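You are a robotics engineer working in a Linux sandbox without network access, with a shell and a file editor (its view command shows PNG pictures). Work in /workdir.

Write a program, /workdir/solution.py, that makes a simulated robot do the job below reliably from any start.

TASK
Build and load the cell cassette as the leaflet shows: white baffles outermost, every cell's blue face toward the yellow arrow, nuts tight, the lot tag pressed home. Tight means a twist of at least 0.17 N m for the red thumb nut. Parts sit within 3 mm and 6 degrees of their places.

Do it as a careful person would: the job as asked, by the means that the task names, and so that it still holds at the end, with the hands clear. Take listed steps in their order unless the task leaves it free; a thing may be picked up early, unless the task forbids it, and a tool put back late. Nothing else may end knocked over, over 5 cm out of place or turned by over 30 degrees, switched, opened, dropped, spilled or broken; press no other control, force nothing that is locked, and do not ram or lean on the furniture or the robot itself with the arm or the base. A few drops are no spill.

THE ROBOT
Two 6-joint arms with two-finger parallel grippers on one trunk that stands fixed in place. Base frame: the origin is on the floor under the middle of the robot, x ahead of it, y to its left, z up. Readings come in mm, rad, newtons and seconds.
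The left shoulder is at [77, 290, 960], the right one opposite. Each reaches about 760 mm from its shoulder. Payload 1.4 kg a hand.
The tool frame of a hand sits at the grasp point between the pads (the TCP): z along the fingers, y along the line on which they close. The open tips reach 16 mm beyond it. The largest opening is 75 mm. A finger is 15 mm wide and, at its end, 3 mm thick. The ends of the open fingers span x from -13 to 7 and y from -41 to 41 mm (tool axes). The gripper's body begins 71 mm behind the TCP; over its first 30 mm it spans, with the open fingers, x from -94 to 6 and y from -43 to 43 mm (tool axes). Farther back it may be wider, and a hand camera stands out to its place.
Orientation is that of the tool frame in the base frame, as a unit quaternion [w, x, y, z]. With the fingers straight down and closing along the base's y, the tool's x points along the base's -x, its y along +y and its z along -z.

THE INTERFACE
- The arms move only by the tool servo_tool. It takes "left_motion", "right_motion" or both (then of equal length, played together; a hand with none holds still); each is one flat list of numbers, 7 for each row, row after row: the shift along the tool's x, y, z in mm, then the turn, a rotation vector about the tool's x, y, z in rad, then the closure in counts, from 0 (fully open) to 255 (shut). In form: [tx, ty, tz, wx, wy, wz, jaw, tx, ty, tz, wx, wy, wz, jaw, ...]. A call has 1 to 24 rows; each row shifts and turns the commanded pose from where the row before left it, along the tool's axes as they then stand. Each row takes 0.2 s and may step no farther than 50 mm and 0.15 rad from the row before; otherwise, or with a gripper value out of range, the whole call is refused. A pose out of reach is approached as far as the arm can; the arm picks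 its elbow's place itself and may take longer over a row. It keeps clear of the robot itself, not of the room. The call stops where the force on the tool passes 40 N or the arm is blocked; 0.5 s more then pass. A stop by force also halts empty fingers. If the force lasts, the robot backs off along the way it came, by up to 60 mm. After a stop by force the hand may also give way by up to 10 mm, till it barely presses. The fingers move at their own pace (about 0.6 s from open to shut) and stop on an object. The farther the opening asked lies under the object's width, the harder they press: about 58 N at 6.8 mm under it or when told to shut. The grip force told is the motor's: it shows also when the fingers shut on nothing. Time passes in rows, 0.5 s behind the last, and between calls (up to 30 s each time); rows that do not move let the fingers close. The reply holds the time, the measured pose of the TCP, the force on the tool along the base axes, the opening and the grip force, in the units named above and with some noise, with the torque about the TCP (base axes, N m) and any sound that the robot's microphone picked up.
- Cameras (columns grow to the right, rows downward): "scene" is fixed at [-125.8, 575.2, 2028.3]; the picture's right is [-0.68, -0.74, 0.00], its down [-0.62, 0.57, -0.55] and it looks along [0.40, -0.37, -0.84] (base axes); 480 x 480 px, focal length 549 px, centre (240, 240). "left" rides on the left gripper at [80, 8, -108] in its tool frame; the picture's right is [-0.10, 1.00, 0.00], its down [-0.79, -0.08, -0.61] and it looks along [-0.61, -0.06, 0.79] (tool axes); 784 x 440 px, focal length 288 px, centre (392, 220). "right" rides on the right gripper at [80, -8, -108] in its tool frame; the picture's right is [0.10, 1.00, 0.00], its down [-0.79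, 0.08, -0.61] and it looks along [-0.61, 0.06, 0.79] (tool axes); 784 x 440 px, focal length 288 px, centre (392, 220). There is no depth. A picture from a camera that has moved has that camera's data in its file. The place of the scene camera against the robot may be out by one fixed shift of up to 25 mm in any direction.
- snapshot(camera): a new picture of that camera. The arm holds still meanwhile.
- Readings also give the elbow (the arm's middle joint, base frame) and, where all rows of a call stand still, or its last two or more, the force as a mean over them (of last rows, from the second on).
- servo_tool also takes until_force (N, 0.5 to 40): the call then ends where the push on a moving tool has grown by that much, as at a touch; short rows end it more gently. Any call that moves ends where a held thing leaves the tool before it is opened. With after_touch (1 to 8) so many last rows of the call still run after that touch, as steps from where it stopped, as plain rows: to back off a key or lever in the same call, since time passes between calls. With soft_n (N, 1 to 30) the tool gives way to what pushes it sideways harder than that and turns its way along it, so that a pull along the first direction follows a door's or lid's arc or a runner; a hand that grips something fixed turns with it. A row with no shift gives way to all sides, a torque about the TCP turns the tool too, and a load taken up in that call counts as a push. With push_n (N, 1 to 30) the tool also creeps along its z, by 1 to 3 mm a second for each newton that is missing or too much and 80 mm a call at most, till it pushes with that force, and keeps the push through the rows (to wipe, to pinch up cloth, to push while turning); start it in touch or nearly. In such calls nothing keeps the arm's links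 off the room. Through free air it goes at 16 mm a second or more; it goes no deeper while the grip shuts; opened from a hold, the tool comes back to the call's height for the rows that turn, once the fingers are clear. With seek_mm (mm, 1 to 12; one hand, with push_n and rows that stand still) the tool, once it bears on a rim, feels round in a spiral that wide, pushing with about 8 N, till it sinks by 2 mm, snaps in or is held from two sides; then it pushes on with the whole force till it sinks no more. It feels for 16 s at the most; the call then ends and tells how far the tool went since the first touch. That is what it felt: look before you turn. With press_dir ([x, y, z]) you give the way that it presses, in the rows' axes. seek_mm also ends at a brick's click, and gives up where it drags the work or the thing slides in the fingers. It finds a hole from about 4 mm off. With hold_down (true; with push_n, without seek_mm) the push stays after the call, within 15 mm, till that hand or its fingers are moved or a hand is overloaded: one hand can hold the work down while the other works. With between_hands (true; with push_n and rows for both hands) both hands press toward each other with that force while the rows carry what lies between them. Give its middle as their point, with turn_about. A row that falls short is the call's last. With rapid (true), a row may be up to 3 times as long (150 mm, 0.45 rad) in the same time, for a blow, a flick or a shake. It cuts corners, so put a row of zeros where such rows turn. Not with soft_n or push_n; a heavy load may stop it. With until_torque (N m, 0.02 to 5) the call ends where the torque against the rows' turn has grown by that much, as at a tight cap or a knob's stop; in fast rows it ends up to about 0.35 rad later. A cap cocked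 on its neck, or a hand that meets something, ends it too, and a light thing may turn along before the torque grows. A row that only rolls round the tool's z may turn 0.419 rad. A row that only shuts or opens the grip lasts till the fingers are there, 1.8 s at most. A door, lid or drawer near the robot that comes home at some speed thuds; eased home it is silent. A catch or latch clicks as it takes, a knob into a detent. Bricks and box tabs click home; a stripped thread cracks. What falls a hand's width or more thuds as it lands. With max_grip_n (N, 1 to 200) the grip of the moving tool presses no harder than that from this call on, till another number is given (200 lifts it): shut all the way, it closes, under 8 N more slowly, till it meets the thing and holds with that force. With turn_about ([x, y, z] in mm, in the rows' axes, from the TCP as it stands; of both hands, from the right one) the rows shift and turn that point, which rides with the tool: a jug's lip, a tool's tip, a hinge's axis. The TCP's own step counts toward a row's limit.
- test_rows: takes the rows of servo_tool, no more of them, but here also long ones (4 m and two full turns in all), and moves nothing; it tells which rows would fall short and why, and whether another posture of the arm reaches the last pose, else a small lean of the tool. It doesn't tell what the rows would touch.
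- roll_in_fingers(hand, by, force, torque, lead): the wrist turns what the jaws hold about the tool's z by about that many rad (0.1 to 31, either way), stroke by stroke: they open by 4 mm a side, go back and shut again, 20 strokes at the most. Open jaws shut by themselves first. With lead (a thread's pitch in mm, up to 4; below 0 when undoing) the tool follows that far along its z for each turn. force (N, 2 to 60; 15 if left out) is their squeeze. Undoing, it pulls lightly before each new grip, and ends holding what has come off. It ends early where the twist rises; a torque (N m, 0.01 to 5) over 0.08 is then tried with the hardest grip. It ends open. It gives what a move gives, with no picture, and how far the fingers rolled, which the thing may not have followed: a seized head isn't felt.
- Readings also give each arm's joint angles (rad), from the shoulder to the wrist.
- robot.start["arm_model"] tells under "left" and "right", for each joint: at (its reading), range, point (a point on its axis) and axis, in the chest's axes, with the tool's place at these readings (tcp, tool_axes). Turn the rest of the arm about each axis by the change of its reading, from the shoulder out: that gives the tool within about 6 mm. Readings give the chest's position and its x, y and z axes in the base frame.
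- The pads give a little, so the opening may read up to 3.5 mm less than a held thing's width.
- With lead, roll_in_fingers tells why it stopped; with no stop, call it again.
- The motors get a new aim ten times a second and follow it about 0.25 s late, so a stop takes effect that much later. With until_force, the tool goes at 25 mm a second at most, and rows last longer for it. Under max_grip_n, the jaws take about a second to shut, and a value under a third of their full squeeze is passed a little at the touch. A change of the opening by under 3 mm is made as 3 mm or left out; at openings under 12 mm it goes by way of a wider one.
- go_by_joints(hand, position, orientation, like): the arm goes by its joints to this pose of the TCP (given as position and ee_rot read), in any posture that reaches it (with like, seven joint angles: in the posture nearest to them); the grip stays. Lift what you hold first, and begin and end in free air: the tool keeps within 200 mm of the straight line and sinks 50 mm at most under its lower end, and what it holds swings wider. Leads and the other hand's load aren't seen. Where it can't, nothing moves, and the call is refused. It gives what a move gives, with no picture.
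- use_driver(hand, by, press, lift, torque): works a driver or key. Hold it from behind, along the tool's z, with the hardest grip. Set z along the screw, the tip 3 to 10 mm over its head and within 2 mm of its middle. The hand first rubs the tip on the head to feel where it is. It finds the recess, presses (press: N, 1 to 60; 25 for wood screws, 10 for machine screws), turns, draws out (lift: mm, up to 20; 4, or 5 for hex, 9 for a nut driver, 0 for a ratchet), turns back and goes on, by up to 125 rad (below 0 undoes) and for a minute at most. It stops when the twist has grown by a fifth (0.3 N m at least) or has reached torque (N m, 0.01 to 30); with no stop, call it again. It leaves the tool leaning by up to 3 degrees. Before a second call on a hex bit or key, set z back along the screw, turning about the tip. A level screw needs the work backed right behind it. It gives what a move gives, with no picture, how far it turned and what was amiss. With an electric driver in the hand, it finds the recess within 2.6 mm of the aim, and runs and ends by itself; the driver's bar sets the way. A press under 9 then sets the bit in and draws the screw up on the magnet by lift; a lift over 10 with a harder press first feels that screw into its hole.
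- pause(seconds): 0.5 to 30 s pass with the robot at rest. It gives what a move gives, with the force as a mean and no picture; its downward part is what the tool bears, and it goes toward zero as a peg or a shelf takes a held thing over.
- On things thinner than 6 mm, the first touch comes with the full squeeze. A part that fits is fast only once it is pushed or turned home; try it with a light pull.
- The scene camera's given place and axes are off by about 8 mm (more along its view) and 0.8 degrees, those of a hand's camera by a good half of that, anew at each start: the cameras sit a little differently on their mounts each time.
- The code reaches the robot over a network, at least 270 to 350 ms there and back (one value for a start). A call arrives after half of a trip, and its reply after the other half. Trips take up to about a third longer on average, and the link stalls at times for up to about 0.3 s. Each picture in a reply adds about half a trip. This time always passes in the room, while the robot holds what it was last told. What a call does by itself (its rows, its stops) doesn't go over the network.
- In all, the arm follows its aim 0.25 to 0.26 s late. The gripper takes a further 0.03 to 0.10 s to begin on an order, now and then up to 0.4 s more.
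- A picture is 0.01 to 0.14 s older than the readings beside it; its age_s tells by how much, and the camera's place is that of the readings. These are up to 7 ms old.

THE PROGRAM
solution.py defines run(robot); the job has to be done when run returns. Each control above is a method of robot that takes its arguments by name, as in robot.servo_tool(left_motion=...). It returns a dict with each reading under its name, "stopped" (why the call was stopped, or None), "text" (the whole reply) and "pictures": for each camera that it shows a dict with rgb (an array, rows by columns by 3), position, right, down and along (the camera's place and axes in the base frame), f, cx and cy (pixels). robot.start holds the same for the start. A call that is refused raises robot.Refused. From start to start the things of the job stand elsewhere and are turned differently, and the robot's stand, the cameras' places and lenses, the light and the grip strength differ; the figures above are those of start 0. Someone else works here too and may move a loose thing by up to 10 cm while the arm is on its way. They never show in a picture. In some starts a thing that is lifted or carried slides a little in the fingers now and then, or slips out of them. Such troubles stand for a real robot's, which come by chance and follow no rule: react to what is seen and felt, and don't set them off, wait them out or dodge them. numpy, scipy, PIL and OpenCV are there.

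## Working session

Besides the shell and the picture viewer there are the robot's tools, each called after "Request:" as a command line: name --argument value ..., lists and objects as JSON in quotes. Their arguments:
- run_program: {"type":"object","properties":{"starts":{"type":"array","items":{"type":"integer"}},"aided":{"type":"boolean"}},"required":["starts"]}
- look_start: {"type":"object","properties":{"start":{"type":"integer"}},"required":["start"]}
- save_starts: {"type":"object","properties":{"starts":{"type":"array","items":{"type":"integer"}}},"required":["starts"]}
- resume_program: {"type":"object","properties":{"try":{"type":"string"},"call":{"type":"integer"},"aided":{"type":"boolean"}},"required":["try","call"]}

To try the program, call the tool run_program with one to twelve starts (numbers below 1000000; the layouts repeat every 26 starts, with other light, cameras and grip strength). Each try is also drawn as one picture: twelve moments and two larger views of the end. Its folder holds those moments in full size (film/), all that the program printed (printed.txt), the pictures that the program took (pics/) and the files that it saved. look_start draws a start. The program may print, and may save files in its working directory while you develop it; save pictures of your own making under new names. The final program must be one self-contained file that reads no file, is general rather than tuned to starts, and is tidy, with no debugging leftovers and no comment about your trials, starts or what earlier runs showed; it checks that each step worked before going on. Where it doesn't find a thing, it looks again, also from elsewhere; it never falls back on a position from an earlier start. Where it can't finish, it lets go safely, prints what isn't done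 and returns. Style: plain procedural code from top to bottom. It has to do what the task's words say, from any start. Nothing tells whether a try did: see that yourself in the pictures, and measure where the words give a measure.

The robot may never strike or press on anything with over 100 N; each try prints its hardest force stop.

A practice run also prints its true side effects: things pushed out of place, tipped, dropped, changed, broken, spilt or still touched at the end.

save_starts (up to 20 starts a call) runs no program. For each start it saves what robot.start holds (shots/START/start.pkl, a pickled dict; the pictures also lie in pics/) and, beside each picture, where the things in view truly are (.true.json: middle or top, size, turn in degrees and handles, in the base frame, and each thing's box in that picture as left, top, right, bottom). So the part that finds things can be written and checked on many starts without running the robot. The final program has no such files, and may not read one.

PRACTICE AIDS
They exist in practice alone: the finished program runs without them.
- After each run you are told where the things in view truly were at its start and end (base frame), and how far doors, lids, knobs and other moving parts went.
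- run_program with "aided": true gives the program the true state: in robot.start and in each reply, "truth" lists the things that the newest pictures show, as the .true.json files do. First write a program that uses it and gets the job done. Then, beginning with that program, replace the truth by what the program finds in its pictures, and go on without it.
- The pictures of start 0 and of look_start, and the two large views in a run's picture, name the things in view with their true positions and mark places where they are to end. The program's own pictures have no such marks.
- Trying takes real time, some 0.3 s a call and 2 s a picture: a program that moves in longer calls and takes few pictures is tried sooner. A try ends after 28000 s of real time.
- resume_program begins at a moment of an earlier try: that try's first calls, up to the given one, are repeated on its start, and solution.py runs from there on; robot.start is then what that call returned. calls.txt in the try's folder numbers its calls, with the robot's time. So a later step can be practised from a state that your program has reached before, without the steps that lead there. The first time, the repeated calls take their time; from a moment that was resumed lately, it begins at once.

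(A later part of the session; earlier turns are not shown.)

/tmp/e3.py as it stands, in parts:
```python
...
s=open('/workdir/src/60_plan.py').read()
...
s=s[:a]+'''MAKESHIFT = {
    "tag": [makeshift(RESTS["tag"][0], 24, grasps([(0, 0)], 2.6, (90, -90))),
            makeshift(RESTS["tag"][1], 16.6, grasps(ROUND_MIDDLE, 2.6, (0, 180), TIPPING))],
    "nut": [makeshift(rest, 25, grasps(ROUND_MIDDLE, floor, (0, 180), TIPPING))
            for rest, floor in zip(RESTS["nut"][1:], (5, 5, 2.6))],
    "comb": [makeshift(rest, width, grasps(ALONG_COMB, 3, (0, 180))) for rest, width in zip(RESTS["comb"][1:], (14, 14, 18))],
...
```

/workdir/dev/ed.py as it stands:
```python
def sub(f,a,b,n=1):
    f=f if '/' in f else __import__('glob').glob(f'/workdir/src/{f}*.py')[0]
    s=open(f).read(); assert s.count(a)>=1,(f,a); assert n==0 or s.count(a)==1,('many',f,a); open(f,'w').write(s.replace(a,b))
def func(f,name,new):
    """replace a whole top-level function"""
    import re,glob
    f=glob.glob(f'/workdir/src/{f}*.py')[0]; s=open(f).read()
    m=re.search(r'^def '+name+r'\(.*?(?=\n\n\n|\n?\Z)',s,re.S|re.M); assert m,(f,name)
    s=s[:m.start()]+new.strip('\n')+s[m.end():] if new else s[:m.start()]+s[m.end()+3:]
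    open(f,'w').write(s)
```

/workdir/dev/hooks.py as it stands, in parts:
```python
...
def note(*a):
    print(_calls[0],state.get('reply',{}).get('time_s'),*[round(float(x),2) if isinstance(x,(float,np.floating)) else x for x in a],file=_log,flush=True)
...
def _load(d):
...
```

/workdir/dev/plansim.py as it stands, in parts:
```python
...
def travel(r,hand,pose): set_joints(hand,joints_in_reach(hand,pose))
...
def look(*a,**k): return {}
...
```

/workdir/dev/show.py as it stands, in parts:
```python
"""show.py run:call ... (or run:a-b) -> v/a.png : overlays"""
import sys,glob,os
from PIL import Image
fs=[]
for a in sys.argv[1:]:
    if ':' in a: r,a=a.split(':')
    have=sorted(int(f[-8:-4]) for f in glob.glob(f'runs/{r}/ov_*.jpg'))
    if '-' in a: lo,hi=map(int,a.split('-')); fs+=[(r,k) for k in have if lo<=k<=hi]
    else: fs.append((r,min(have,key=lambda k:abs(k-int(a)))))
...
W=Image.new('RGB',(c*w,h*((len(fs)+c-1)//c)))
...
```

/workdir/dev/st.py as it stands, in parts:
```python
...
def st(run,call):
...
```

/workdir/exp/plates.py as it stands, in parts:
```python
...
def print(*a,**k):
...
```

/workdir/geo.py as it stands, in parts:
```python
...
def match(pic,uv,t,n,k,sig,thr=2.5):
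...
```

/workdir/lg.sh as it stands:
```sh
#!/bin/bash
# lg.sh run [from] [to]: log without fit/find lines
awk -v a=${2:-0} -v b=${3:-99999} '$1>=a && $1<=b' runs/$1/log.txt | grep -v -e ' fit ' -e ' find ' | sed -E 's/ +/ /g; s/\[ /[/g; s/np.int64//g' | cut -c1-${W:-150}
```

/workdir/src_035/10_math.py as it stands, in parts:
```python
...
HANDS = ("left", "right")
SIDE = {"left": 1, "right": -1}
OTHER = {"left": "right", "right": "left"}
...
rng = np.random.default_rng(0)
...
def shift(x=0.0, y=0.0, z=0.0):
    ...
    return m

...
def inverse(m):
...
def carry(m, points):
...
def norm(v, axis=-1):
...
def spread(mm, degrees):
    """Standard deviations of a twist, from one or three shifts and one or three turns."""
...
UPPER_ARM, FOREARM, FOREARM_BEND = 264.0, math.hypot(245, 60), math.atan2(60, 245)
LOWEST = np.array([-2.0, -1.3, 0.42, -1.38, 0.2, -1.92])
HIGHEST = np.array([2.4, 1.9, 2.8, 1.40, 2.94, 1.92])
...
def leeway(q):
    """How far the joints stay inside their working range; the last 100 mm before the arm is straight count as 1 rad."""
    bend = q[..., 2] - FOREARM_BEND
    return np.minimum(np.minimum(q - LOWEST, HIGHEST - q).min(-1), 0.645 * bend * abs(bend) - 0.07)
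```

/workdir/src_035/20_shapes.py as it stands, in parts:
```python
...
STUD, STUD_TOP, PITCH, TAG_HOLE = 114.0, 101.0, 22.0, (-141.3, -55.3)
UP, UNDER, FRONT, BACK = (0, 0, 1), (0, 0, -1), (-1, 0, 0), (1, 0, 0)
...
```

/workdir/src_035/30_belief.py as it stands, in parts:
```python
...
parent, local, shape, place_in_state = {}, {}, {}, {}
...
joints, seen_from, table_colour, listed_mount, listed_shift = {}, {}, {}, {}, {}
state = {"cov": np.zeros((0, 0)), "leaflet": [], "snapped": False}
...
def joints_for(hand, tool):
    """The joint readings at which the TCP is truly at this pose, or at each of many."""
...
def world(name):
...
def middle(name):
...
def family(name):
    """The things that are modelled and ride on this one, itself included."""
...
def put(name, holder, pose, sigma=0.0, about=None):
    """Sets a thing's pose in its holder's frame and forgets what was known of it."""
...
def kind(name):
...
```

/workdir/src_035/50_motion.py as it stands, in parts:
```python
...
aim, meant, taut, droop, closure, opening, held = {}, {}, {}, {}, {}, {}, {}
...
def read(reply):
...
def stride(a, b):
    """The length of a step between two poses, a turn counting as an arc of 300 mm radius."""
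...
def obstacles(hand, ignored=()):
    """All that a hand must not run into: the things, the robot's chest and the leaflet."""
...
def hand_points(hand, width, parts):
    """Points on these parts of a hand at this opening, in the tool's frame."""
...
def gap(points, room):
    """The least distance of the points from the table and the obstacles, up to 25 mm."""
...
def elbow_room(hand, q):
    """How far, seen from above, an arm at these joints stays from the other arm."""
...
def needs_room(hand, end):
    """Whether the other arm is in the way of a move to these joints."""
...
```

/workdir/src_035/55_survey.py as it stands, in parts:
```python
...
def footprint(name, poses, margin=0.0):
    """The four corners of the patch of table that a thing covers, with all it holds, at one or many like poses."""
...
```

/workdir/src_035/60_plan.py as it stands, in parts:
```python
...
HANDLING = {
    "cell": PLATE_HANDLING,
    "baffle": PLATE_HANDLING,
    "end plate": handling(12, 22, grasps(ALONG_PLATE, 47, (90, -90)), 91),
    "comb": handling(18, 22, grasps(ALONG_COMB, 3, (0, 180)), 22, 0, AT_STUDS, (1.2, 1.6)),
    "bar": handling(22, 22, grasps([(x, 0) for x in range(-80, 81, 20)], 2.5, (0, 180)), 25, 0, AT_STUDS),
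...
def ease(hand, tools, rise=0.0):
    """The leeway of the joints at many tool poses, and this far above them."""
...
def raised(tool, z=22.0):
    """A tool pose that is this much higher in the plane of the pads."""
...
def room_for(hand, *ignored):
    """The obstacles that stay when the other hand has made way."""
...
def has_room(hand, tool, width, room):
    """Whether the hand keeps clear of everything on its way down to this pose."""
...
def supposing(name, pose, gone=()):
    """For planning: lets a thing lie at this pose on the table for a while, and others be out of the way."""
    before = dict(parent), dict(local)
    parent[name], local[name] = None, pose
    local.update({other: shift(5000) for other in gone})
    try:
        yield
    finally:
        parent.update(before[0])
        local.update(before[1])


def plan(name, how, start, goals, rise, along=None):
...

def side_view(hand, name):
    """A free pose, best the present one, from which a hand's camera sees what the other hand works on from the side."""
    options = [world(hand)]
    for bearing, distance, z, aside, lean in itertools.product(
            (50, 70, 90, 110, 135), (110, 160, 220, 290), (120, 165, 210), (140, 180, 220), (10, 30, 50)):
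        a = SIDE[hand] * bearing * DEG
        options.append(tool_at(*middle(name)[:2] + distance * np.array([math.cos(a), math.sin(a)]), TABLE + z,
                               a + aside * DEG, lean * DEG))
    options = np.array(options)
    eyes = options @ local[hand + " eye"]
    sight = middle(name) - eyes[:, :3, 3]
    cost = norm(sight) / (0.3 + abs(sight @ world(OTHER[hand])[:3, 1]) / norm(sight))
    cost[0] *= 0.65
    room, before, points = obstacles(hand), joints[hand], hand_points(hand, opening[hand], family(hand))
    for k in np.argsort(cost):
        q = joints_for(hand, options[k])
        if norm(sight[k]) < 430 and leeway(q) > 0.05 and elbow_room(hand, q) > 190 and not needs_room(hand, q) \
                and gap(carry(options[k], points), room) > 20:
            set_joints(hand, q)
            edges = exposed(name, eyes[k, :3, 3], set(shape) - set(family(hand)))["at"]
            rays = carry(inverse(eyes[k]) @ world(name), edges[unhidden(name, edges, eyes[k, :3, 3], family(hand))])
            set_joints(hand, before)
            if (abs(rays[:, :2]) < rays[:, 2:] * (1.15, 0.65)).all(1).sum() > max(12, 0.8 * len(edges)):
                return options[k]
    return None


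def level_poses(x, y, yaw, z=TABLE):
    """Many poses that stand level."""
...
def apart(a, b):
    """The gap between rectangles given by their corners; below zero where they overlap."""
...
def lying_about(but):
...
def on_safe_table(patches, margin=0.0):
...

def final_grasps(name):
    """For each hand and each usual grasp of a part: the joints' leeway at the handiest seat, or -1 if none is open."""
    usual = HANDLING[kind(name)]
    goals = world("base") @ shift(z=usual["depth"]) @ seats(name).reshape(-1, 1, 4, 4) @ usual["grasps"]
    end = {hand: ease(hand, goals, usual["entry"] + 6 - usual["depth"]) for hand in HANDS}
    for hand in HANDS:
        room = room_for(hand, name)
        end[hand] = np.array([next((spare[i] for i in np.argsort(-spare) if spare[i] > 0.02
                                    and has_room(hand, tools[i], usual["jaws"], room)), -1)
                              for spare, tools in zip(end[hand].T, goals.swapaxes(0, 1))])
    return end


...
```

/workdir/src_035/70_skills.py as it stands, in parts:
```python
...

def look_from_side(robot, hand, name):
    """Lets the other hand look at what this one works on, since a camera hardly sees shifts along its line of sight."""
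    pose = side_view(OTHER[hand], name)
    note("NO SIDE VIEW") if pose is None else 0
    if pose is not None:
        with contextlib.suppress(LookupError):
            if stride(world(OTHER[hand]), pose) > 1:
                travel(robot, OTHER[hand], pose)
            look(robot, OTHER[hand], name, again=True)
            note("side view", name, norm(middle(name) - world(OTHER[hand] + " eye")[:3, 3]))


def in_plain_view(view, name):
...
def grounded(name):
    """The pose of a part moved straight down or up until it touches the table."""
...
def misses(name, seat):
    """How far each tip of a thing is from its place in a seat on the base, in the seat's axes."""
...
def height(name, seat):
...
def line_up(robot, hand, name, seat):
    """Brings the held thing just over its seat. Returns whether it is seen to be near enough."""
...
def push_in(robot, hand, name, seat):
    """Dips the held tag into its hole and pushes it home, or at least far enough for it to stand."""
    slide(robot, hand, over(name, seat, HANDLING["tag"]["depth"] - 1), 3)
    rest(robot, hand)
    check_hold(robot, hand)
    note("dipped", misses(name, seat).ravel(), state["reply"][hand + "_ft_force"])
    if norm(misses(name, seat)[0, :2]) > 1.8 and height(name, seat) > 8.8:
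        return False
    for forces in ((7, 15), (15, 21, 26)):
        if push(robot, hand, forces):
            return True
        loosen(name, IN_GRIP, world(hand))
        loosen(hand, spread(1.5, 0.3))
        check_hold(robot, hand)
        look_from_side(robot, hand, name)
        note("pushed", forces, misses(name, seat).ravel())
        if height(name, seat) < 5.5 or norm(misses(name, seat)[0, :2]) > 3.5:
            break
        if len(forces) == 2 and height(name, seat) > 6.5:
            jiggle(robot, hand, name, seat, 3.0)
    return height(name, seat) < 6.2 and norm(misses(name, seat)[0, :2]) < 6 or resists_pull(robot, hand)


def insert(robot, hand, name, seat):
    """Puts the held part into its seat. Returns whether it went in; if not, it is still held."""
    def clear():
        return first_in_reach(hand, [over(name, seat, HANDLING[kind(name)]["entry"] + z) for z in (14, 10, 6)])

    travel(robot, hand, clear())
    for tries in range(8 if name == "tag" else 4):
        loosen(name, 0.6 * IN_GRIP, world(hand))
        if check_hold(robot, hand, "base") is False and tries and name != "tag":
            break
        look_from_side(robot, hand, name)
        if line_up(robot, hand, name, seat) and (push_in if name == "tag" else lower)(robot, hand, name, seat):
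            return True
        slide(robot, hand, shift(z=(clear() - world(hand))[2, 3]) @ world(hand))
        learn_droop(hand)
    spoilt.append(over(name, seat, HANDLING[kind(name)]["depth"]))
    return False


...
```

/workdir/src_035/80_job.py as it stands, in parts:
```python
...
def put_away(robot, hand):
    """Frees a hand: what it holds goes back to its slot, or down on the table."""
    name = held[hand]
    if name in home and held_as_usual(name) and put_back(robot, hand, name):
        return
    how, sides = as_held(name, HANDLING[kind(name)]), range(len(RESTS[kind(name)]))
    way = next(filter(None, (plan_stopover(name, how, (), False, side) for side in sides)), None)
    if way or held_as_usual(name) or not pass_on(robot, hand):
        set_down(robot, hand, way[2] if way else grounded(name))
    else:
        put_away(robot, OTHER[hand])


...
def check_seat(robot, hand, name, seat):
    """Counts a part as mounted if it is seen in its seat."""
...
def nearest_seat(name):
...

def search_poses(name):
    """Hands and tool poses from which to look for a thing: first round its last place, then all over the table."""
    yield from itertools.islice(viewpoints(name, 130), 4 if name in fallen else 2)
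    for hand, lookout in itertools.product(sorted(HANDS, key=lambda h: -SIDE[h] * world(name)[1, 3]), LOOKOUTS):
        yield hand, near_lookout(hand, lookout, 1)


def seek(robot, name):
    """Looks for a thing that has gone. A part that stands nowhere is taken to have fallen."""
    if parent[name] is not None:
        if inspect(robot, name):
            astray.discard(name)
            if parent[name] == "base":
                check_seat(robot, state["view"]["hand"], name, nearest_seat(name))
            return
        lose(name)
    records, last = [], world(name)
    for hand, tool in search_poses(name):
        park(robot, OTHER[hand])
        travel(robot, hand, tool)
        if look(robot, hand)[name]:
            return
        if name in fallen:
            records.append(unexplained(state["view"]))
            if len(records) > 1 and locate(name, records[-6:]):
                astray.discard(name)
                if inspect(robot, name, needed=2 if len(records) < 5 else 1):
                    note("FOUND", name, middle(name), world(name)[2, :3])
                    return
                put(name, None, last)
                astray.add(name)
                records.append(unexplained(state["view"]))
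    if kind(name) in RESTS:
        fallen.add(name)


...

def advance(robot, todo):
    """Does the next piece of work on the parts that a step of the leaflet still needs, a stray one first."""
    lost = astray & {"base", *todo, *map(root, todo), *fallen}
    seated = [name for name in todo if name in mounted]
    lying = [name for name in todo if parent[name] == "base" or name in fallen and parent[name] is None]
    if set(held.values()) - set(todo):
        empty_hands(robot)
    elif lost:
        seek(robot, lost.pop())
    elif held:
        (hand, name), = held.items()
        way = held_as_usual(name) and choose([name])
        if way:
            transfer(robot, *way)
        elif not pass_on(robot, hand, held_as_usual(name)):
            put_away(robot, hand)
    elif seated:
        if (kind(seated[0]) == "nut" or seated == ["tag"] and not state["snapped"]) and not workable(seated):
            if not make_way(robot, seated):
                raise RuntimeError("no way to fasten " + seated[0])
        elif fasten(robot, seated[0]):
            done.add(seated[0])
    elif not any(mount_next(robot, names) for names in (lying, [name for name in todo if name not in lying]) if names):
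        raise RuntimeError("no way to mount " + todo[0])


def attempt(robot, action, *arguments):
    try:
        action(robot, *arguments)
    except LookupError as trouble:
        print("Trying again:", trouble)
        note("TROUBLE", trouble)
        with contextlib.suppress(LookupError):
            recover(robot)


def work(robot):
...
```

View /workdir/v/a.png

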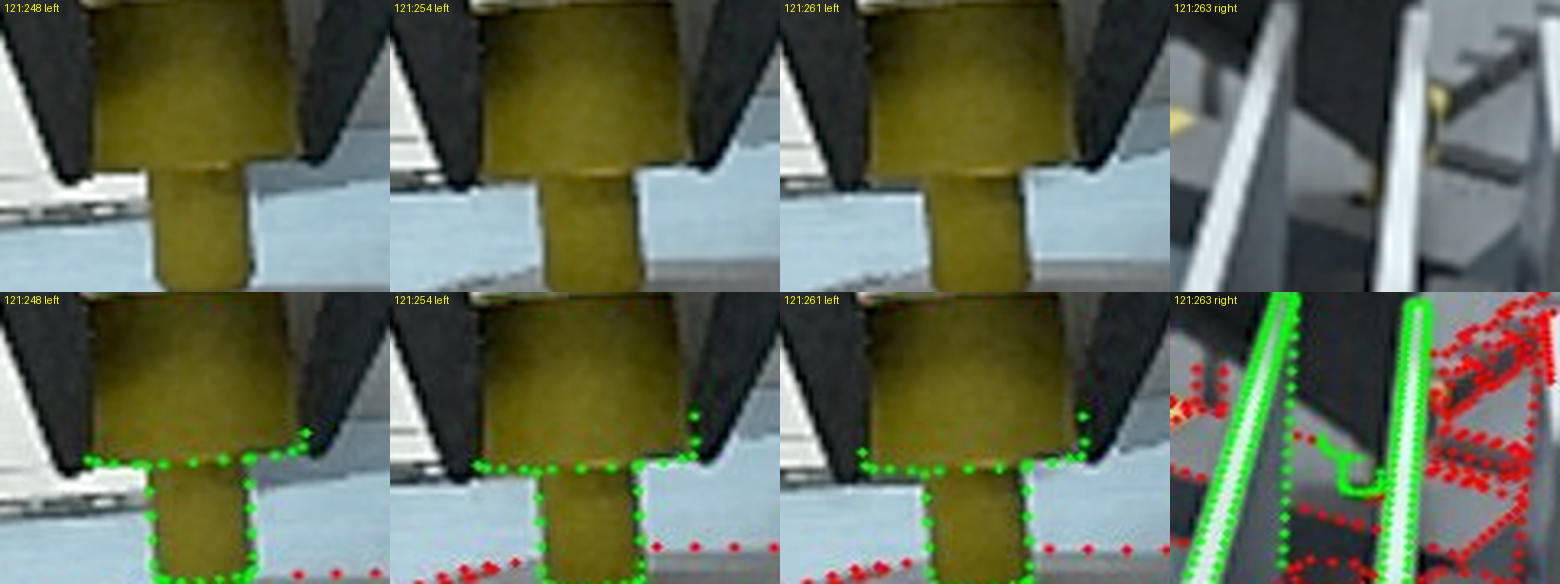

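```bash
cd /workdir; export OMP_NUM_THREADS=1; cat > /tmp/j.py <<'EOF'
exec(open('/workdir/dev/st.py').read())
np.set_printoptions(precision=2,suppress=True,linewidth=160)
r='035_start121'
for f in sorted(glob.glob(f'runs/{r}/st_0[23]*.gz')):
    c=int(os.path.basename(f)[3:7])
    if not 232<=c<=330: continue
    d=pickle.load(gzip.open(f)); _load(d)
    if parent['tag']=='left':
        seat=shift(*TAG_HOLE,16); tip=carry(world('tag'),np.array([(0,0,-10.)]))[0]; s=tip-world('left eye')[:3,3]
        print(c,d['args'][0],local['tag'][:3,3],local['tag'][:3,2],'tip in tool',carry(local['tag'],np.array([(0,0,-10.)]))[0],'slope %.2f'%(s[2]/norm(s[:2])),'open %.1f'%opening['left'])
EOF
python /tmp/j.py; grep -E "^(23[3-9]|24[0-4]) " runs/035_start121/log.txt | grep -E "tag|shut|in hand" | cut -c1-150; sed -n '/^def exposed/,/^def thinned/p' src/40_vision.py | head -60
```

```text
239 left [ 6.72  0.   14.17] [-0.84  0.   -0.55] tip in tool [15.09  0.   19.63] slope -8.33 open 15.8
242 left [ 6.74 -0.09 13.84] [-0.84  0.   -0.55] tip in tool [15.12 -0.11 19.29] slope -0.05 open 15.8
244 right [ 8.41  0.18 11.09] [-0.8  -0.01 -0.59] tip in tool [16.46  0.25 17.03] slope -0.06 open 15.8
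248 left [ 7.06 -0.05 13.37] [-0.81 -0.   -0.59] tip in tool [15.16 -0.01 19.23] slope -0.14 open 15.8
251 left [8.85 0.23 9.99] [-0.79 -0.01 -0.61] tip in tool [16.75  0.35 16.13] slope -0.17 open 15.8
254 left [ 8.83  0.33 10.01] [-0.79 -0.02 -0.61] tip in tool [16.74  0.52 16.14] slope -0.16 open 15.8
261 left [8.98 0.28 9.81] [-0.79 -0.02 -0.61] tip in tool [16.88  0.52 15.93] slope -0.16 open 15.8
263 right [9.39 0.25 9.25] [-0.79 -0.02 -0.61] tip in tool [17.32  0.49 15.34] slope -0.15 open 15.8
274 left [9.39 0.25 9.26] [-0.79 -0.02 -0.61] tip in tool [17.32  0.49 15.34] slope -0.16 open 15.8
275 right [9.69 0.29 8.85] [-0.8  -0.02 -0.6 ] tip in tool [17.65  0.53 14.89] slope -0.16 open 15.8
281 left [9.69 0.29 8.85] [-0.8  -0.02 -0.6 ] tip in tool [17.65  0.53 14.89] slope -0.15 open 15.8
282 right [9.6 0.4 8.8] [-0.8  -0.02 -0.61] tip in tool [17.56  0.63 14.85] slope -0.15 open 15.8
286 left [9.6 0.4 8.8] [-0.8  -0.02 -0.61] tip in tool [17.56  0.63 14.85] slope -0.17 open 15.8
289 left [9.53 0.3  8.84] [-0.8  -0.02 -0.61] tip in tool [17.48  0.51 14.9 ] slope -0.16 open 15.8
292 left [9.46 0.28 8.93] [-0.79 -0.02 -0.61] tip in tool [17.4  0.5 15. ] slope -0.15 open 15.8
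299 left [9.45 0.28 8.94] [-0.79 -0.02 -0.61] tip in tool [17.4  0.5 15. ] slope -0.14 open 15.8
300 right [9.73 0.33 8.82] [-0.8  -0.02 -0.6 ] tip in tool [17.69  0.54 14.87] slope -0.14 open 15.8
311 left [9.72 0.32 8.84] [-0.8  -0.02 -0.6 ] tip in tool [17.69  0.54 14.88] slope -0.14 open 15.8
312 right [9.96 0.4  8.59] [-0.8  -0.02 -0.6 ] tip in tool [17.94  0.63 14.61] slope -0.14 open 15.8
318 left [9.96 0.4  8.59] [-0.8  -0.02 -0.6 ] tip in tool [17.94  0.63 14.61] slope -0.13 open 15.8
319 right [9.82 0.4  8.49] [-0.79 -0.02 -0.61] tip in tool [17.76  0.62 14.56] slope -0.13 open 15.8
323 left [9.82 0.4  8.49] [-0.79 -0.02 -0.61] tip in tool [17.76  0.62 14.56] slope -0.16 open 15.8
327 left [9.7  0.42 8.59] [-0.79 -0.02 -0.61] tip in tool [17.65  0.62 14.65] slope -0.16 open 15.8
330 left [9.63 0.42 8.65] [-0.79 -0.02 -0.61] tip in tool [17.57  0.62 14.72] slope -0.15 open 15.8
235 541.6   fit tag 0 False 0.87 159.79
236 544.5 at grasp tag [ 0.34  0.09  0.89 -0.15  0.15 -0.01] [0.2, 0.3, 0.7]
237 545.9 shut 15.8
239 547.7   fit tag 0 False 0.86 127.25
239 547.7 in hand [ 0.03 -0.05 -1.64  0.11 -0.09 -0.07]
242 558.0   fit tag 0 False 0.68 127.46
242 558.0   fit tag 1 False 0.68 127.2
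242 558.0   fit tag 4 False 0.8 135.11
244 564.8   fit tag 0 False 0.81 37.65
244 564.8   fit tag 1 False 0.81 37.64
244 564.8   fit tag 4 False 0.73 39.73
244 564.8 side view tag 343.75
def exposed(name, eye, blockers, view=None):
    """The edge samples of a thing that show from the point eye, and the colour probes beside them."""
    m, pose = shape[name], world(name)
    rays = carry(inverse(pose), eye) - m["at"]
    facing = (m["normals"] * rays[:, None]).sum(2) / norm(rays)[:, None]
    k = np.flatnonzero(np.where(m["smooth"], facing.prod(1) < 0, facing.max(1) > 0))
    if view:
        points = carry(inverse(world(view["hand"] + " eye")) @ pose, m["at"][k])
        k = k[(points[:, 2] > 15) & in_picture(view, project(view, points))]
    k = k[unhidden(name, m["at"][k], eye, blockers)]
    painted = (m["paint"][k] >= 0) & (facing[k] > 0.33)
    probes = m["probes"][k][painted]
    shown = unhidden(name, probes, eye, blockers)
    return {"at": m["at"][k], "along": m["along"][k], "probes": probes[shown], "paint": m["paint"][k][painted][shown]}


def visible(view, name):
    return exposed(name, world(view["hand"] + " eye")[:3, 3], set(shape) - astray | {name}, view)


def closeness(view, sample, rots, ats, blur, ignored=None):
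    """For many poses in the camera's frame: how near the samples fall to fitting edges and colours."""
    rots = rots.transpose(0, 2, 1).astype(np.float32)
    points = sample["at"].astype(np.float32) @ rots + ats[:, None].astype(np.float32)
    direction = directions(points, sample["along"].astype(np.float32) @ rots)
    probes = sample["probes"].astype(np.float32) @ rots + ats[:, None].astype(np.float32)
    scores = []
    for where, layer in ((points, direction), (probes, 8 + sample["paint"])):
        if where.shape[1]:
            uv = project(view, where).round().astype(int)
            usable = in_picture(view, uv, 0)
            u, v = uv[..., 0] * usable, uv[..., 1] * usable
            if ignored is not None:
                usable &= ~ignored[v, u]
            scores.append(np.where(usable, 1 / (1 + (view["maps"][layer, v, u] / blur) ** 2), 0.3).mean(1))
    return np.mean(scores, 0)


def thinned(sample, count):
```

```bash
cd /workdir; export OMP_NUM_THREADS=1; cat > dev/tagdepth.py <<'EOF'
exec(open('/workdir/dev/st.py').read())
np.set_printoptions(precision=1,suppress=True,linewidth=200)
for d in sorted(sum([glob.glob(f'runs/{a}_*') for a in sys.argv[1:]],[])):
    L=[l.split() for l in open(d+'/log.txt')]; L=[p for p in L if len(p)>2 and p[0].isdigit()]
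    end=next((int(p[0]) for p in L if p[2]=='pushed' and float(p[-1].strip('[]') or p[-2])<5.8),None)
    if end is None: continue
    t0=max(int(p[0]) for p in L if p[2:4]==['TRANSFER','tag'] and int(p[0])<end)
    seq=[]
    for f in sorted(glob.glob(d+'/st_*.gz')):
        c=int(os.path.basename(f)[3:7])
        if t0<c<=end:
            s=pickle.load(gzip.open(f)); _load(s); h=parent['tag']
            if h in HANDS:
                tip=carry(world('tag'),np.array([(0,0,-10.)]))[0]; eye=world(h+' eye')[:3,3]; hole=carry(world('base'),np.array([(*TAG_HOLE,16.)]))[0]
                seq.append((s['args'][0]==h,norm(tip-eye))); u=(tip-eye)[:2]/norm((tip-eye)[:2]); e=(tip-hole)[:2]@u; slope=(eye-hole)[2]/norm((eye-hole)[:2])
    true=seq[-1][1]-e
    print(d[9:],'slope %.2f'%slope,' '.join(('%.1f' if own else 'S%.1f')%(x-true) for own,x in seq[:12]))
EOF
python dev/tagdepth.py 034 035; grep -n "TAG_HOLE" src/20_shapes.py; sed -n '/^def base_model/,/^def comb/p' src/20_shapes.py | head -24
```

```text
start105 slope 0.05 1.7 1.8 S1.6 0.7 0.7 0.6 S0.3
start106 slope 23.48 0.1 0.1 S0.3 0.2 0.2 0.2 0.1 S0.2 -0.0 2.1 2.6 2.5
start107 slope 4.92 0.7 0.2 S0.2 0.2 0.2 0.1 0.1 S0.1
start108 slope 6.49 1.5 1.4 S1.3 0.9 2.1 2.3 2.5 S2.5 1.2 S1.3 0.9 S1.0
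start110 slope 0.10 -0.2 -0.3 S-0.7 -0.8 -0.9 -1.0 S-1.6
start111 slope 0.10 1.3 1.1 S1.3 0.5 0.6 0.6 0.6 0.2 S0.1
start113 slope 0.09 0.9 0.7 S0.9 0.6 0.6 0.7 0.7 S0.7
start114 slope 0.10 0.5 0.4 S-3.4 -0.6 0.1 0.5 0.6 0.6 S1.1
start115 slope 0.10 2.0 1.7 S1.5 1.0 1.0 0.9 0.9 S0.6
start117 slope 0.07 0.1 0.3 S0.3 -0.1 -0.1 -0.0 S-0.1
start118 slope 0.06 1.7 1.6 S1.3 0.6 0.6 0.6 S0.5
start119 slope 0.08 0.7 0.7 S-2.4 0.2 0.0 -0.0 -0.1 S-0.4
start122 slope 17.16 -10.7 -10.9 S-4.8 -10.9 -4.4 -3.2 -2.7 S-2.3
start123 slope 12.09 -1.7 -1.8 S-1.5 -1.0 -1.0 -1.0 -1.0 S-1.1
start124 slope 0.06 1.0 0.8 S0.6 0.0 0.0 0.0 S-0.1
start125 slope 0.08 2.9 2.7 S2.7 1.4 1.3 1.2 S1.1 1.0 1.0 1.0 S0.8
start126 slope 0.10 1.2 1.0 S0.9 0.7 0.7 0.7 0.7 S0.6 0.7 0.7 0.7 0.7
start127 slope 0.03 3.0 2.8 S2.4 1.1 1.0 1.0 S0.9
111:    return model(solids, [(label, "yellow"), (circle(*TAG_HOLE, 16.1, 4.4, 12), None)])
122:STUD, STUD_TOP, PITCH, TAG_HOLE = 114.0, 101.0, 22.0, (-141.3, -55.3)
def base_model():
    solids = [(box(-156, 130, -84, 84, 0, 10), "dark"), (box(-156, -126, -84, 84, 10, 16), "dark")]
    for k in (-1, 1):
        solids += [(t, None) for t in teeth(35 * k, 45 * k, 10, 20)]
        solids.append((rod(STUD * k, 3, 10, STUD_TOP - 0.9, 16), None))
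        for x in (-STUD, STUD):
            solids.append((tooth(x + 6.5, x + 11.5, 48 * k, 72 * k, 10, 16, 2.5, 0, 3), None))
            solids.append((tooth(x - 11.5, x - 6.5, 48 * k, 72 * k, 10, 16, 0, 2.5, 3), None))
    label = [(-154, -5, 16.1), (-128, -5, 16.1), (-128, 45.4, 16.1), (-154, 45.4, 16.1)]
    return model(solids, [(label, "yellow"), (circle(*TAG_HOLE, 16.1, 4.4, 12), None)])


def finger_model(k):
    """A finger whose pad lies in the plane y = 0 and whose back is on the side k."""
    tip = [(7.3, 3, 14.5), (7.3, 0, 14.8), (-3.9, 3, 14.7), (-3.9, 0, 15), (-16.7, 0, 0.3), (-16.7, 3, 0.3)]
    knuckle = [(7.4, 7.7, -12.6), (7.4, 0, -12.6), (-28.4, 0.8, -12.6)]
    root = [(7.6, 25.2, -54.9), (7.3, 25.4, -65.9), (7.3, 0, -65.9), (-57, 25.2, -66.6), (-67, 3.3, -55), (-67, 3.3, -66)]
    return model([(np.array(solid) * (1, k, 1), "dark") for solid in (tip + knuckle, knuckle + root)], step=2, sharp=-2)


STUD, STUD_TOP, PITCH, TAG_HOLE = 114.0, 101.0, 22.0, (-141.3, -55.3)
UP, UNDER, FRONT, BACK = (0, 0, 1), (0, 0, -1), (-1, 0, 0), (1, 0, 0)
PALE = {UP: "white", UNDER: "white", FRONT: "grey", BACK: "grey"}
MODELS = {
```

```bash
cd /workdir; for s in 119 120 122; do echo == $s; grep -v -E "tooth|  fit|find |CHECKPOINT" runs/035_start$s/log.txt | grep -B7 -A3 TROUBLE | cut -c1-150; done | head -90
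```

```text
== 119
382 873.5 DRAGGED base [-2.85 11.03 -0.04 -0.03 -0.03  2.02] [ 0.14  1.49  0.16 -1.01 -0.26  0.96]
382 873.5 TRANSFER baffle 2 right [-88.   0.  10.] [ 0.05  0.76 -0.64]
386 887.1 arrive right [ 6.61  3.63  5.25 -8.9   5.19 11.25]
387 889.6 arrive right [-2.06 -0.59  1.25  1.61  0.82 -6.1 ]
389 893.5 at grasp baffle 2 [ 2.85  1.66  2.44 -0.29 -0.02  0.14] [-1.2, 0.2, 0.0]
390 895.0 at grasp baffle 2 [ 4.51  5.37  2.56 -0.93 -0.03  0.89] [-3.4, -0.1, 0.9]
391 896.5 at grasp baffle 2 [ 5.84  5.98  3.75 -0.84 -0.11  0.67] [-12.2, 0.8, -1.1]
393 899.6 TROUBLE no grip on baffle 2
394 901.3 course base -2.08 -2.08 [441.04  86.78] -89.74 [] ('end plate 1', 'left')
394 901.3 course rack -6.56 -12.56 [ 514.74 -156.74] -6.73 [] ('rack', 'left')
399 924.2 arrive left [ 4.04  2.37 -0.43 -5.7   0.72  5.97]
--
406 936.5 drag rack [-4.8  0.5 -0.5] [ -2.07   0.47 -93.89] [ 3.37 -0.14 -0.79]
407 938.0 drag rack [-3.44  0.38 -0.4 ] [  -2.93    0.56 -129.32] [ 3.1  -0.09 -0.69]
412 944.4 DRAGGED rack [ 6.23  4.57  0.01 -0.   -0.03  1.76] [-1.88 -0.51 -2.    0.18  0.99  0.71]
412 944.4 TRANSFER baffle 2 right [-88.   0.  10.] [ 0.07  0.76 -0.64]
414 951.3 RETAKE 10.51
418 959.4 arrive right [-26.45 -20.25 -13.55  73.6  -14.24 -85.82]
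419 959.4 TEXT servo_tool stopped in row 5 (right hand): the arm was blocked (hand on something outside); the commanded pose is now the measured one
419 961.0 TROUBLE stopped in row 5 (right hand): the arm was blocked (hand on something outside); the commanded pose is now the measured one
421 965.7 course base -2.43 -2.43 [433.96  85.25] -92.46 [] ('end plate 1', 'left')
421 965.7 course rack -6.21 -12.21 [ 510.23 -145.27] -9.83 [] ('rack', 'left')
426 988.0 arrive left [-0.99 -1.17 -1.41 -1.46 -3.61 -0.47]
== 120
47 146.2 arrive right [ 1.64  2.69  0.54 -6.36 10.78 -3.83]
48 148.6 arrive right [0.67 0.57 0.52 0.7  3.34 1.01]
50 151.6 at grasp bar [-0.73  0.38 -0.88  0.1  -0.01 -0.02] [0.2, 0.4, 0.2]
51 153.0 shut 21.1
53 155.0 in hand [ 0.6  -0.03 -0.1   0.03  0.11  0.01]
53 155.0 route right 3 0.0 904.73
54 155.0 TEXT servo_tool stopped in row 5 (right hand): the held thing left the tool; the commanded pose is now the measured one
54 157.9 TROUBLE stopped in row 5 (right hand): the held thing left the tool; the commanded pose is now the measured one
61 175.8 LOCATE bar [427.94 -34.86 744.16] [-0.02  0.    1.  ] [0.5 0.5] [0.88 0.9 ]
65 190.1 FOUND bar [428.14 -34.31 744.6 ] [ 0.   -0.02  1.  ]
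67 194.9 SOUGHT tag True
--
839 1791.5 wrench 800 22.65 0.32 23.6
841 1794.1 wrench 825 25.18 0.31 23.6
845 1800.2 TRANSFER nut 1 left [114.   0.  86.] [ 0.31 -0.39 -0.87]
851 1819.3 arrive left [ 2.13  0.26  1.45 -4.5   6.32 -3.41]
852 1821.7 arrive left [ 2.26 -0.04  0.49  1.82  5.03 -4.28]
854 1825.8 at grasp nut 1 [ 0.08 -1.1  -0.87 -0.07 -0.03  0.18] [-1.0, 1.4, 0.9]
855 1827.3 shut 0.0
857 1830.9 TROUBLE no grip on nut 1
862 1845.7 SOUGHT nut 1 True
862 1845.7 TRANSFER nut 1 right [114.   0.  86.] [ 0.61 -0.1  -0.79]
866 1856.7 arrive right [-1.73 -0.13 -0.2   3.18 -3.34 -1.27]
== 122
94 265.3 FOUND tag [ 556.95 -188.42  763.84] [-0.52 -0.01 -0.85]
94 265.3 STOPOVER tag right [ 513.73 -463.5 ] 0
99 283.4 arrive right [ 1.07 -1.39 -5.56  5.91  4.26  0.74]
100 285.8 arrive right [  2.84   4.39  -1.3  -20.83   9.89   1.67]
102 289.0 at grasp tag [-4.17 -5.66  0.45  1.27 -1.09  0.12] [-4.0, -2.4, -1.0]
103 290.5 at grasp tag [ 0.99  7.11  8.2  -1.84  0.68 -0.41] [3.3, 1.8, 0.1]
104 292.0 at grasp tag [-4.09 -7.55 -5.94  1.97 -1.35  0.49] [-5.6, -2.0, -1.0]
106 295.2 TROUBLE no grip on tag
111 306.9 LOCATE tag [ 556.42 -187.29  757.84] [ 0.14  0.18 -0.97] [0.1  0.11] [0.57 0.66]
115 323.9 FOUND tag [ 555.48 -190.2   758.19] [-0.43  0.21 -0.88]
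115 323.9 course base -4.32 -4.32 [461.45 -18.21] 68.13 ['comb 1', 'bar'] ('base', 'right')
```

```bash
cd /workdir; export OMP_NUM_THREADS=1; cat > dev/margins2.py <<'EOF'
exec(open('/workdir/dev/st.py').read())
import re
np.set_printoptions(precision=2,suppress=True,linewidth=160)
rows=[]
for d in sorted(sum([glob.glob(f'runs/{a}_*') for a in sys.argv[1:]],[])):
    L=[l for l in open(d+'/log.txt').read().splitlines() if re.match(r'\d+ \S+ \S',l)]
    have={int(os.path.basename(f)[3:7]):f for f in glob.glob(d+'/st_*.gz')}
    for i,l in enumerate(L):
        if ' at grasp ' in l and ' at grasp ' not in L[i-1]:
            c=int(l.split()[0]); k=max(x for x in have if x<c); s=pickle.load(gzip.open(have[k])); _load(s); h=s['args'][0]
            n=1
            while ' at grasp ' in L[i+n]: n+=1
            q=joints_for(h,raised(world(h),-22)); v=np.array(re.findall(r'-?\d+\.?\d*',L[i+n-1].split('[')[1])[:3],float)
            lim=int(np.argmin(np.r_[np.minimum(q-LOWEST,HIGHEST-q),0.645*(q[2]-FOREARM_BEND)**2-0.07]))
            rows.append((float(leeway(q)),lim,n,norm(v),d[9:],c,l.split('grasp')[1].split('[')[0],q,'TROUBLE' in L[i+n]+L[i+n+1]))
for lo,hi in ((-1,0.03),(0.03,0.06),(0.06,0.1),(0.1,0.15),(0.15,0.25),(0.25,9)):
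    for reach in (1,0):
        s=[r for r in rows if lo<=r[0]<hi and (r[1]==6)==reach]
        if s: print(lo,hi,'reach' if reach else 'joint',len(s),'tries %.2f miss %.1f trouble %d'%(np.mean([r[2] for r in s]),np.mean([r[3] for r in s]),sum(r[8] for r in s)))
for r in sorted(rows,key=lambda r:r[0]):
    if r[0]<0.05 or r[8] or r[3]>3: print('%.3f'%r[0],r[1],r[2],'%.1f'%r[3],*r[4:])
EOF
python dev/margins2.py 034 035; grep -n "state = \|state: \|^state" src/*.py
```

```text
-1 0.03 reach 1 tries 3.00 miss 10.4 trouble 1
-1 0.03 joint 1 tries 1.00 miss 1.2 trouble 0
0.03 0.06 reach 1 tries 3.00 miss 9.2 trouble 1
0.06 0.1 reach 3 tries 2.00 miss 2.6 trouble 0
0.06 0.1 joint 2 tries 1.00 miss 0.8 trouble 0
0.1 0.15 reach 3 tries 1.00 miss 1.6 trouble 0
0.1 0.15 joint 6 tries 1.00 miss 1.7 trouble 0
0.15 0.25 reach 20 tries 1.30 miss 2.3 trouble 1
0.15 0.25 joint 26 tries 1.12 miss 1.4 trouble 0
0.25 9 reach 122 tries 1.06 miss 1.4 trouble 0
0.25 9 joint 364 tries 1.04 miss 1.3 trouble 1
0.017 6 3 10.4 start122 102  tag  [ 0.35  1.29  0.61  1.19  1.69 -1.07] True
0.019 2 1 1.2 start106 121  tag  [-0.38  0.35  2.78 -0.56  0.79 -0.91] False
0.043 6 3 9.2 start119 389  baffle 2  [ 0.07  1.23  0.66  1.01  0.71 -1.42] True
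0.098 6 3 3.9 start123 645  baffle 2  [0.96 1.22 0.75 0.81 2.35 0.95] False
0.153 5 3 3.4 start116 554  cell 6  [0.48 0.87 1.27 1.13 2.16 1.77] False
0.169 6 3 6.9 start105 338  baffle 2  [0.07 1.07 0.85 1.16 1.92 1.53] False
0.234 6 3 5.2 start118 629  baffle 2  [0.01 1.04 0.93 0.99 2.07 1.22] False
0.242 6 1 1.4 start120 854  nut 1  [0.98 1.16 0.94 0.5  1.58 0.08] True
0.308 5 3 3.9 start125 348  baffle 2  [-0.02  1.02  1.06  1.06  0.8  -1.61] False
0.420 3 3 3.7 start121 151  bar  [ 0.94  1.04  1.15  0.98  1.56 -0.58] False
0.428 3 1 4.8 start123 513  baffle 2  [ 0.59  0.92  1.45  0.97  1.66 -0.85] False
0.580 4 3 6.7 start108 135  tag  [ 0.54  0.96  1.64  0.81  2.36 -1.23] True
src/30_belief.py:5:parent, local, shape, place_in_state = {}, {}, {}, {}
src/30_belief.py:8:state = {"cov": np.zeros((0, 0)), "leaflet": [], "snapped": False}
```

```bash
cd /workdir; cat > /tmp/e.py <<'EOF'
exec(open('/workdir/dev/ed.py').read())
sub('10','''    """How far the joints stay inside their working range; the last 100 mm before the arm is straight count as 1 rad."""''',
'''    """How far the joints stay inside their working range. Of the reach, 100 mm count as 1 rad, less a reserve."""''')
sub('10','0.645 * bend * abs(bend) - 0.07)','0.645 * bend * abs(bend) - state["reserve"])')
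sub('30','"snapped": False}','"snapped": False, "reserve": 0.13}')
sub('60','''    """For planning: lets a thing lie at this pose on the table for a while, and others be out of the way."""
    before = dict(parent), dict(local)
    parent[name], local[name] = None, pose
''','''    """For planning: lets a thing lie at about this pose on the table for a while, and others be out of the way."""
    before = dict(parent), dict(local), state["reserve"]
    parent[name], local[name] = None, pose
    state["reserve"] += 0.04
''')
sub('60','''        local.update(before[1])
''','''        local.update(before[1])
        state["reserve"] = before[2]
''')
sub('60','''def side_view(hand, name):
    """A free pose, best the present one, from which a hand's camera sees what the other hand works on from the side."""
''','''def side_views(hand, name):
    """Free poses, all well apart and the present one by preference, from which a hand sees a thing from the side."""
''')
sub('60','''    room, before, points = obstacles(hand), joints[hand], hand_points(hand, opening[hand], family(hand))
    for k in np.argsort(cost):
        q = joints_for(hand, options[k])
        if norm(sight[k]) < 430 and leeway(q) > 0.05 and elbow_room(hand, q) > 190 and not needs_room(hand, q) \\
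                and gap(carry(options[k], points), room) > 20:
''','''    room, points, used = obstacles(hand), hand_points(hand, opening[hand], family(hand)), []
    for k in np.argsort(cost):
        before, q = joints[hand], joints_for(hand, options[k])
        if norm(sight[k]) < 430 and leeway(q) > 0.05 and all(norm(sight[k] - other) > 60 for other in used) \\
                and elbow_room(hand, q) > 190 and not needs_room(hand, q) and gap(carry(options[k], points), room) > 20:
''')
sub('60','''                return options[k]
    return None
''','''                used.append(sight[k])
                yield options[k]
''')
sub('60','''def final_grasps(name):''','''def nearest_clearing(hand):
    """The nearest free pose on the table for what a hand holds, turned as it is now."""
    name, room = held[hand], room_for(hand)
    poses = level_poses(*rng.normal(size=(2, 2000)) * np.linspace(0, 200, 2000), 0, 0) @ grounded(name)
    patches, tools = footprint(name, poses, 20), poses @ inverse(local[name])
    free = on_safe_table(patches) & (ease(hand, tools, 22) > 0.05)
    for other in lying_about(name):
        free &= apart(patches, footprint(other, world(other))) > 0
    return next((poses[k] for k in np.flatnonzero(free) if has_room(hand, shift(z=10) @ tools[k], 45, room)), poses[0])


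def final_grasps(name):''')
func('70','look_from_side','''def look_from_side(robot, hand, name):
    """Lets the other hand look at what this one works on, since a camera hardly sees shifts along its line of sight."""
    with contextlib.suppress(LookupError):
        for pose in itertools.islice(side_views(OTHER[hand], name), 2):
            if stride(world(OTHER[hand]), pose) > 1:
                travel(robot, OTHER[hand], pose)
            seen = look(robot, OTHER[hand], name, again=True)[name]
            note("side view", name, norm(middle(name) - world(OTHER[hand] + " eye")[:3, 3]), seen)
            if seen:
                return
    note("NO SIDE VIEW")
''')
sub('70','''    """Puts the held part into its seat. Returns whether it went in; if not, it is still held."""''',
'''    """Puts the held part into its seat. Returns whether it went in; if not, it is still held.

    How far along the pads the small tag sits is hard to see, so later tries aim a little to either side.
    """''')
sub('70','''    for tries in range(8 if name == "tag" else 4):
''','''    for tries, aside in enumerate((0, 0, 2.2, -2.2, 4.4, -4.4, 6.6, -6.6) if name == "tag" else (0,) * 4):
''')
sub('70','''        if line_up(robot, hand, name, seat) and (push_in if name == "tag" else lower)(robot, hand, name, seat):
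''','''        goal = shift(*aside * np.cross(UP, (inverse(world("base")) @ world(hand))[:3, 1])) @ seat
        if line_up(robot, hand, name, goal) and (push_in if name == "tag" else lower)(robot, hand, name, goal):
''')
sub('70','''        if height(name, seat) < 5.5 or norm(misses(name, seat)[0, :2]) > 3.5:
            break
''','''        if height(name, seat) > 9.6:
            return False
        if height(name, seat) < 5.5 or norm(misses(name, seat)[0, :2]) > 3.5:
            break
''')
sub('80','way[2] if way else grounded(name))','way[2] if way else nearest_clearing(hand))')
sub('80','''                    note("FOUND", name, middle(name), world(name)[2, :3])
                    return
''','''                    note("FOUND", name, middle(name), world(name)[2, :3])
                    adopt(robot, name)
                    return
''')
sub('80','''def search_poses(name):''','''def adopt(robot, name):
    """A fallen part that turns up in a seat belongs to the base from then on."""
    seat = nearest_seat(name)
    if world(name)[2, 2] > 0.97 and abs(misses(name, seat) - (0, 0, HANDLING[kind(name)]["depth"])).max() < 4:
        put(name, "base", inverse(world("base")) @ world(name), spread(1.0, 0.7))
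        check_seat(robot, state["view"]["hand"], name, seat)


def search_poses(name):''')
sub('80','''def advance(robot, todo):''','''def stretch_or_give_up(reason):
    """Allows the arms their whole reach. Raises RuntimeError if they have it already."""
    if state["reserve"] < 0.09:
        raise RuntimeError(reason)
    state["reserve"] = 0.08


def advance(robot, todo):''')
sub('80','raise RuntimeError("no way to fasten " + seated[0])','stretch_or_give_up("no way to fasten " + seated[0])')
sub('80','raise RuntimeError("no way to mount " + todo[0])','stretch_or_give_up("no way to mount " + todo[0])')
sub('80','''def attempt(robot, action, *arguments):
    try:''','''def attempt(robot, action, *arguments):
    """Does a piece of work. After a mishap, an arm that was nearly stretched is spared more of its reach."""
    try:''')
sub('80','''        note("TROUBLE", trouble)
''','''        note("TROUBLE", trouble)
        if min(leeway(joints[hand]) for hand in HANDS) < 0.03:
            state["reserve"] = min(state["reserve"] + 0.03, 0.22)
''')
EOF
python /tmp/e.py; grep -n "side_view(" src/*.py dev/*.py exp/*.py | head; sed -n '/^def _load/,/^def /p;/^_EXTRA/p' dev/hooks.py; cat dev/plansim.py | head -70
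```

```text
_EXTRA=('mounted','astray','done','home','fallen')
def _load(d):
    g=globals()
    if 'left body' not in shape:
        listed_mount.update(d['listed_mount'])
        for h in HANDS: add_hand(h)
    keep={n:(parent[n],local[n]) for n in shape if n not in d['parent'] and kind(n) not in MODELS}
    for k in _DICTS: g[k].clear(); g[k].update(d.get(k,{h:np.zeros(3) for h in HANDS}))
    for n in list(shape):
        if n not in d['shape'] and n not in keep: del shape[n]
    for n in d['shape']:
        if n not in shape: shape[n]=MODELS[kind(n)]
    state.clear(); state['snapped']=False; state['leaflet']=place_leaflet(np.float64(d.get('leaflet',[])).reshape(-1,2)); state.update(d['state']); spoilt.clear()
    for n in keep: put(n,*keep[n])
    for k in g.get('_EXTRA',()):
        g[k].clear(); (g[k].extend if isinstance(g[k],list) else g[k].update)(d.get(k,()))
def checkpoint(label):
"""plansim.py run ... : runs the job logic with ideal skills from a survey checkpoint"""
exec(open('/workdir/dev/st.py').read())
out=[]
def wake(r): pass
def survey(r): pass
def examine(r,n): return True
def park(r,h): pass
def recover(r): pass
def pick(r,hand,name,hold,how): put(name,hand,inverse(hold)); held[hand]=name; out.append(f'aside {name} {where0[name]}' )
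def set_down(r,hand,spot): n=held.pop(hand); put(n,None,spot); out[-1]+=f'->{where(n)}'
def transfer(r,name,hand,hold,seat): put(name,'base',seat); mounted[name]=seat
def fasten(r,n): return True
def drag(robot,way,blockers,handle,hand,hold):
    name=root(handle)
    for other in blockers:
        if not stop_over(robot, other, list(footprint(name, way, 14)), False): out.append('NOPLACE '+other); raise LookupError("no place for " + other)
    a=where(name); put(name,None,way[-1]); out.append(f'DRAG {name} {a}->{where(name)} by {handle} {hand} [{len(done)}]')
def travel(r,hand,pose): set_joints(hand,joints_in_reach(hand,pose))
def park(r,hand): travel(r,hand,mirrored(hand,330,460,970,0,5))
def take(r,hand,name,hold,how): put(name,hand,inverse(hold)); held[hand]=name; out.append('H'+hand[0])
def set_jaws(*a,**k): pass
back_off=check_hold=slide=arrive=expect=set_jaws
def look(*a,**k): return {}
def inspect(r,n,*a,**k):
    if n in astray: astray.discard(n); out.append(f'RAKED {n} {where(n)} {dict(held)}')
def pick(r,hand,name,hold,how):
    travel(r,hand,ABOVE@world(name)@hold); put(name,hand,inverse(hold)); held[hand]=name; out.append(f'aside {name} {where0.get(name)}')
def set_down(r,hand,spot): n=held.pop(hand); put(n,None,spot); out[-1]+=f'->{where(n)}'; park(r,hand)
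def transfer(r,name,hand,hold,seat): put(name,'base',seat); mounted[name]=seat; held.pop(hand,None); park(r,hand)
if __name__=='__main__':
  VERB=int(os.environ.get('V',0))
  for r in sys.argv[1:]:
    cp(r,'survey'); c=np.concatenate([footprint(n,world(n)) for n in THINGS]); state['table']=c.min(0)-(0,80),c.max(0)+(0,80); out.clear(); t=time.time(); where0={n:where(n) for n in THINGS}
    try: work(None); res='OK'
    except RuntimeError as e: res='FAIL '+str(e)
    print(r,res,round(time.time()-t),'s:',' | '.join(out),flush=True)
```

```bash
cd /workdir; export OMP_NUM_THREADS=1; sed -i "s/state\['snapped'\]=False; state\['leaflet'\]/state['snapped']=False; state['reserve']=0.13; state['leaflet']/" dev/hooks.py; W=190 ./lg.sh 035_start123 700 754 | grep -v -E "tooth|arrive" | head -40; C=3 S=520 python dev/show.py 035_start123:468 472 704 710 737 743
```

```text
700 1671.7 side view baffle 2 273.96
704 1681.2 hover baffle 2 [-11.3 -4.37 63.35 -10.02 -4.39 64.8 ]
704 1681.2 TROUBLE out of reach
705 1685.3 CHECKPOINT baffle 2 wall 2768 cpu 336
705 1685.3 HANDOVER baffle 2 right None
706 1691.5 route right 3 0.0 970.33
707 1691.5 TEXT servo_tool stopped in row 24 (right hand): the arm was blocked; the commanded pose is now the measured one
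707 1697.9 TROUBLE stopped in row 24 (right hand): the arm was blocked; the commanded pose is now the measured one
708 1701.4 CHECKPOINT baffle 2 wall 2792 cpu 338
708 1701.4 HANDOVER baffle 2 right None
708 1701.4 route right 1 0.0 985.38
710 1705.4 POOR HOLD baffle 2
718 1718.7 CHECKPOINT baffle 2 wall 2816 cpu 342
718 1718.7 TRANSFER baffle 2 right [-88. 0. 10.] [0.71 0.28 -0.64]
725 1735.5 at grasp baffle 2 [-1.25 0.63 -1.03 -0.13 -0.3 0.33] [0.6, 0.4, 1.0]
726 1737.0 shut 2.6
728 1739.3 POOR HOLD baffle 2
728 1739.3 in hand [1.01 0. 0.77 -0. 0.18 -0. ]
728 1739.3 route right 3 0.0 965.86
731 1748.0 POOR HOLD baffle 2
733 1754.5 side view baffle 2 324.98
737 1763.9 hover baffle 2 [-9.97 -5.06 60.58 -8.93 -5.08 58.44]
737 1763.9 TROUBLE out of reach
738 1767.8 CHECKPOINT baffle 2 wall 2880 cpu 350
738 1767.8 HANDOVER baffle 2 right None
739 1774.1 route right 3 0.0 965.68
740 1774.1 TEXT servo_tool stopped in row 24 (right hand): the arm was blocked; the commanded pose is now the measured one
740 1780.5 TROUBLE stopped in row 24 (right hand): the arm was blocked; the commanded pose is now the measured one
741 1784.0 CHECKPOINT baffle 2 wall 2911 cpu 352
741 1784.0 route right 1 0.0 998.44
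743 1787.5 POOR HOLD baffle 2
[468, 472, 704, 710, 737, 743]
```

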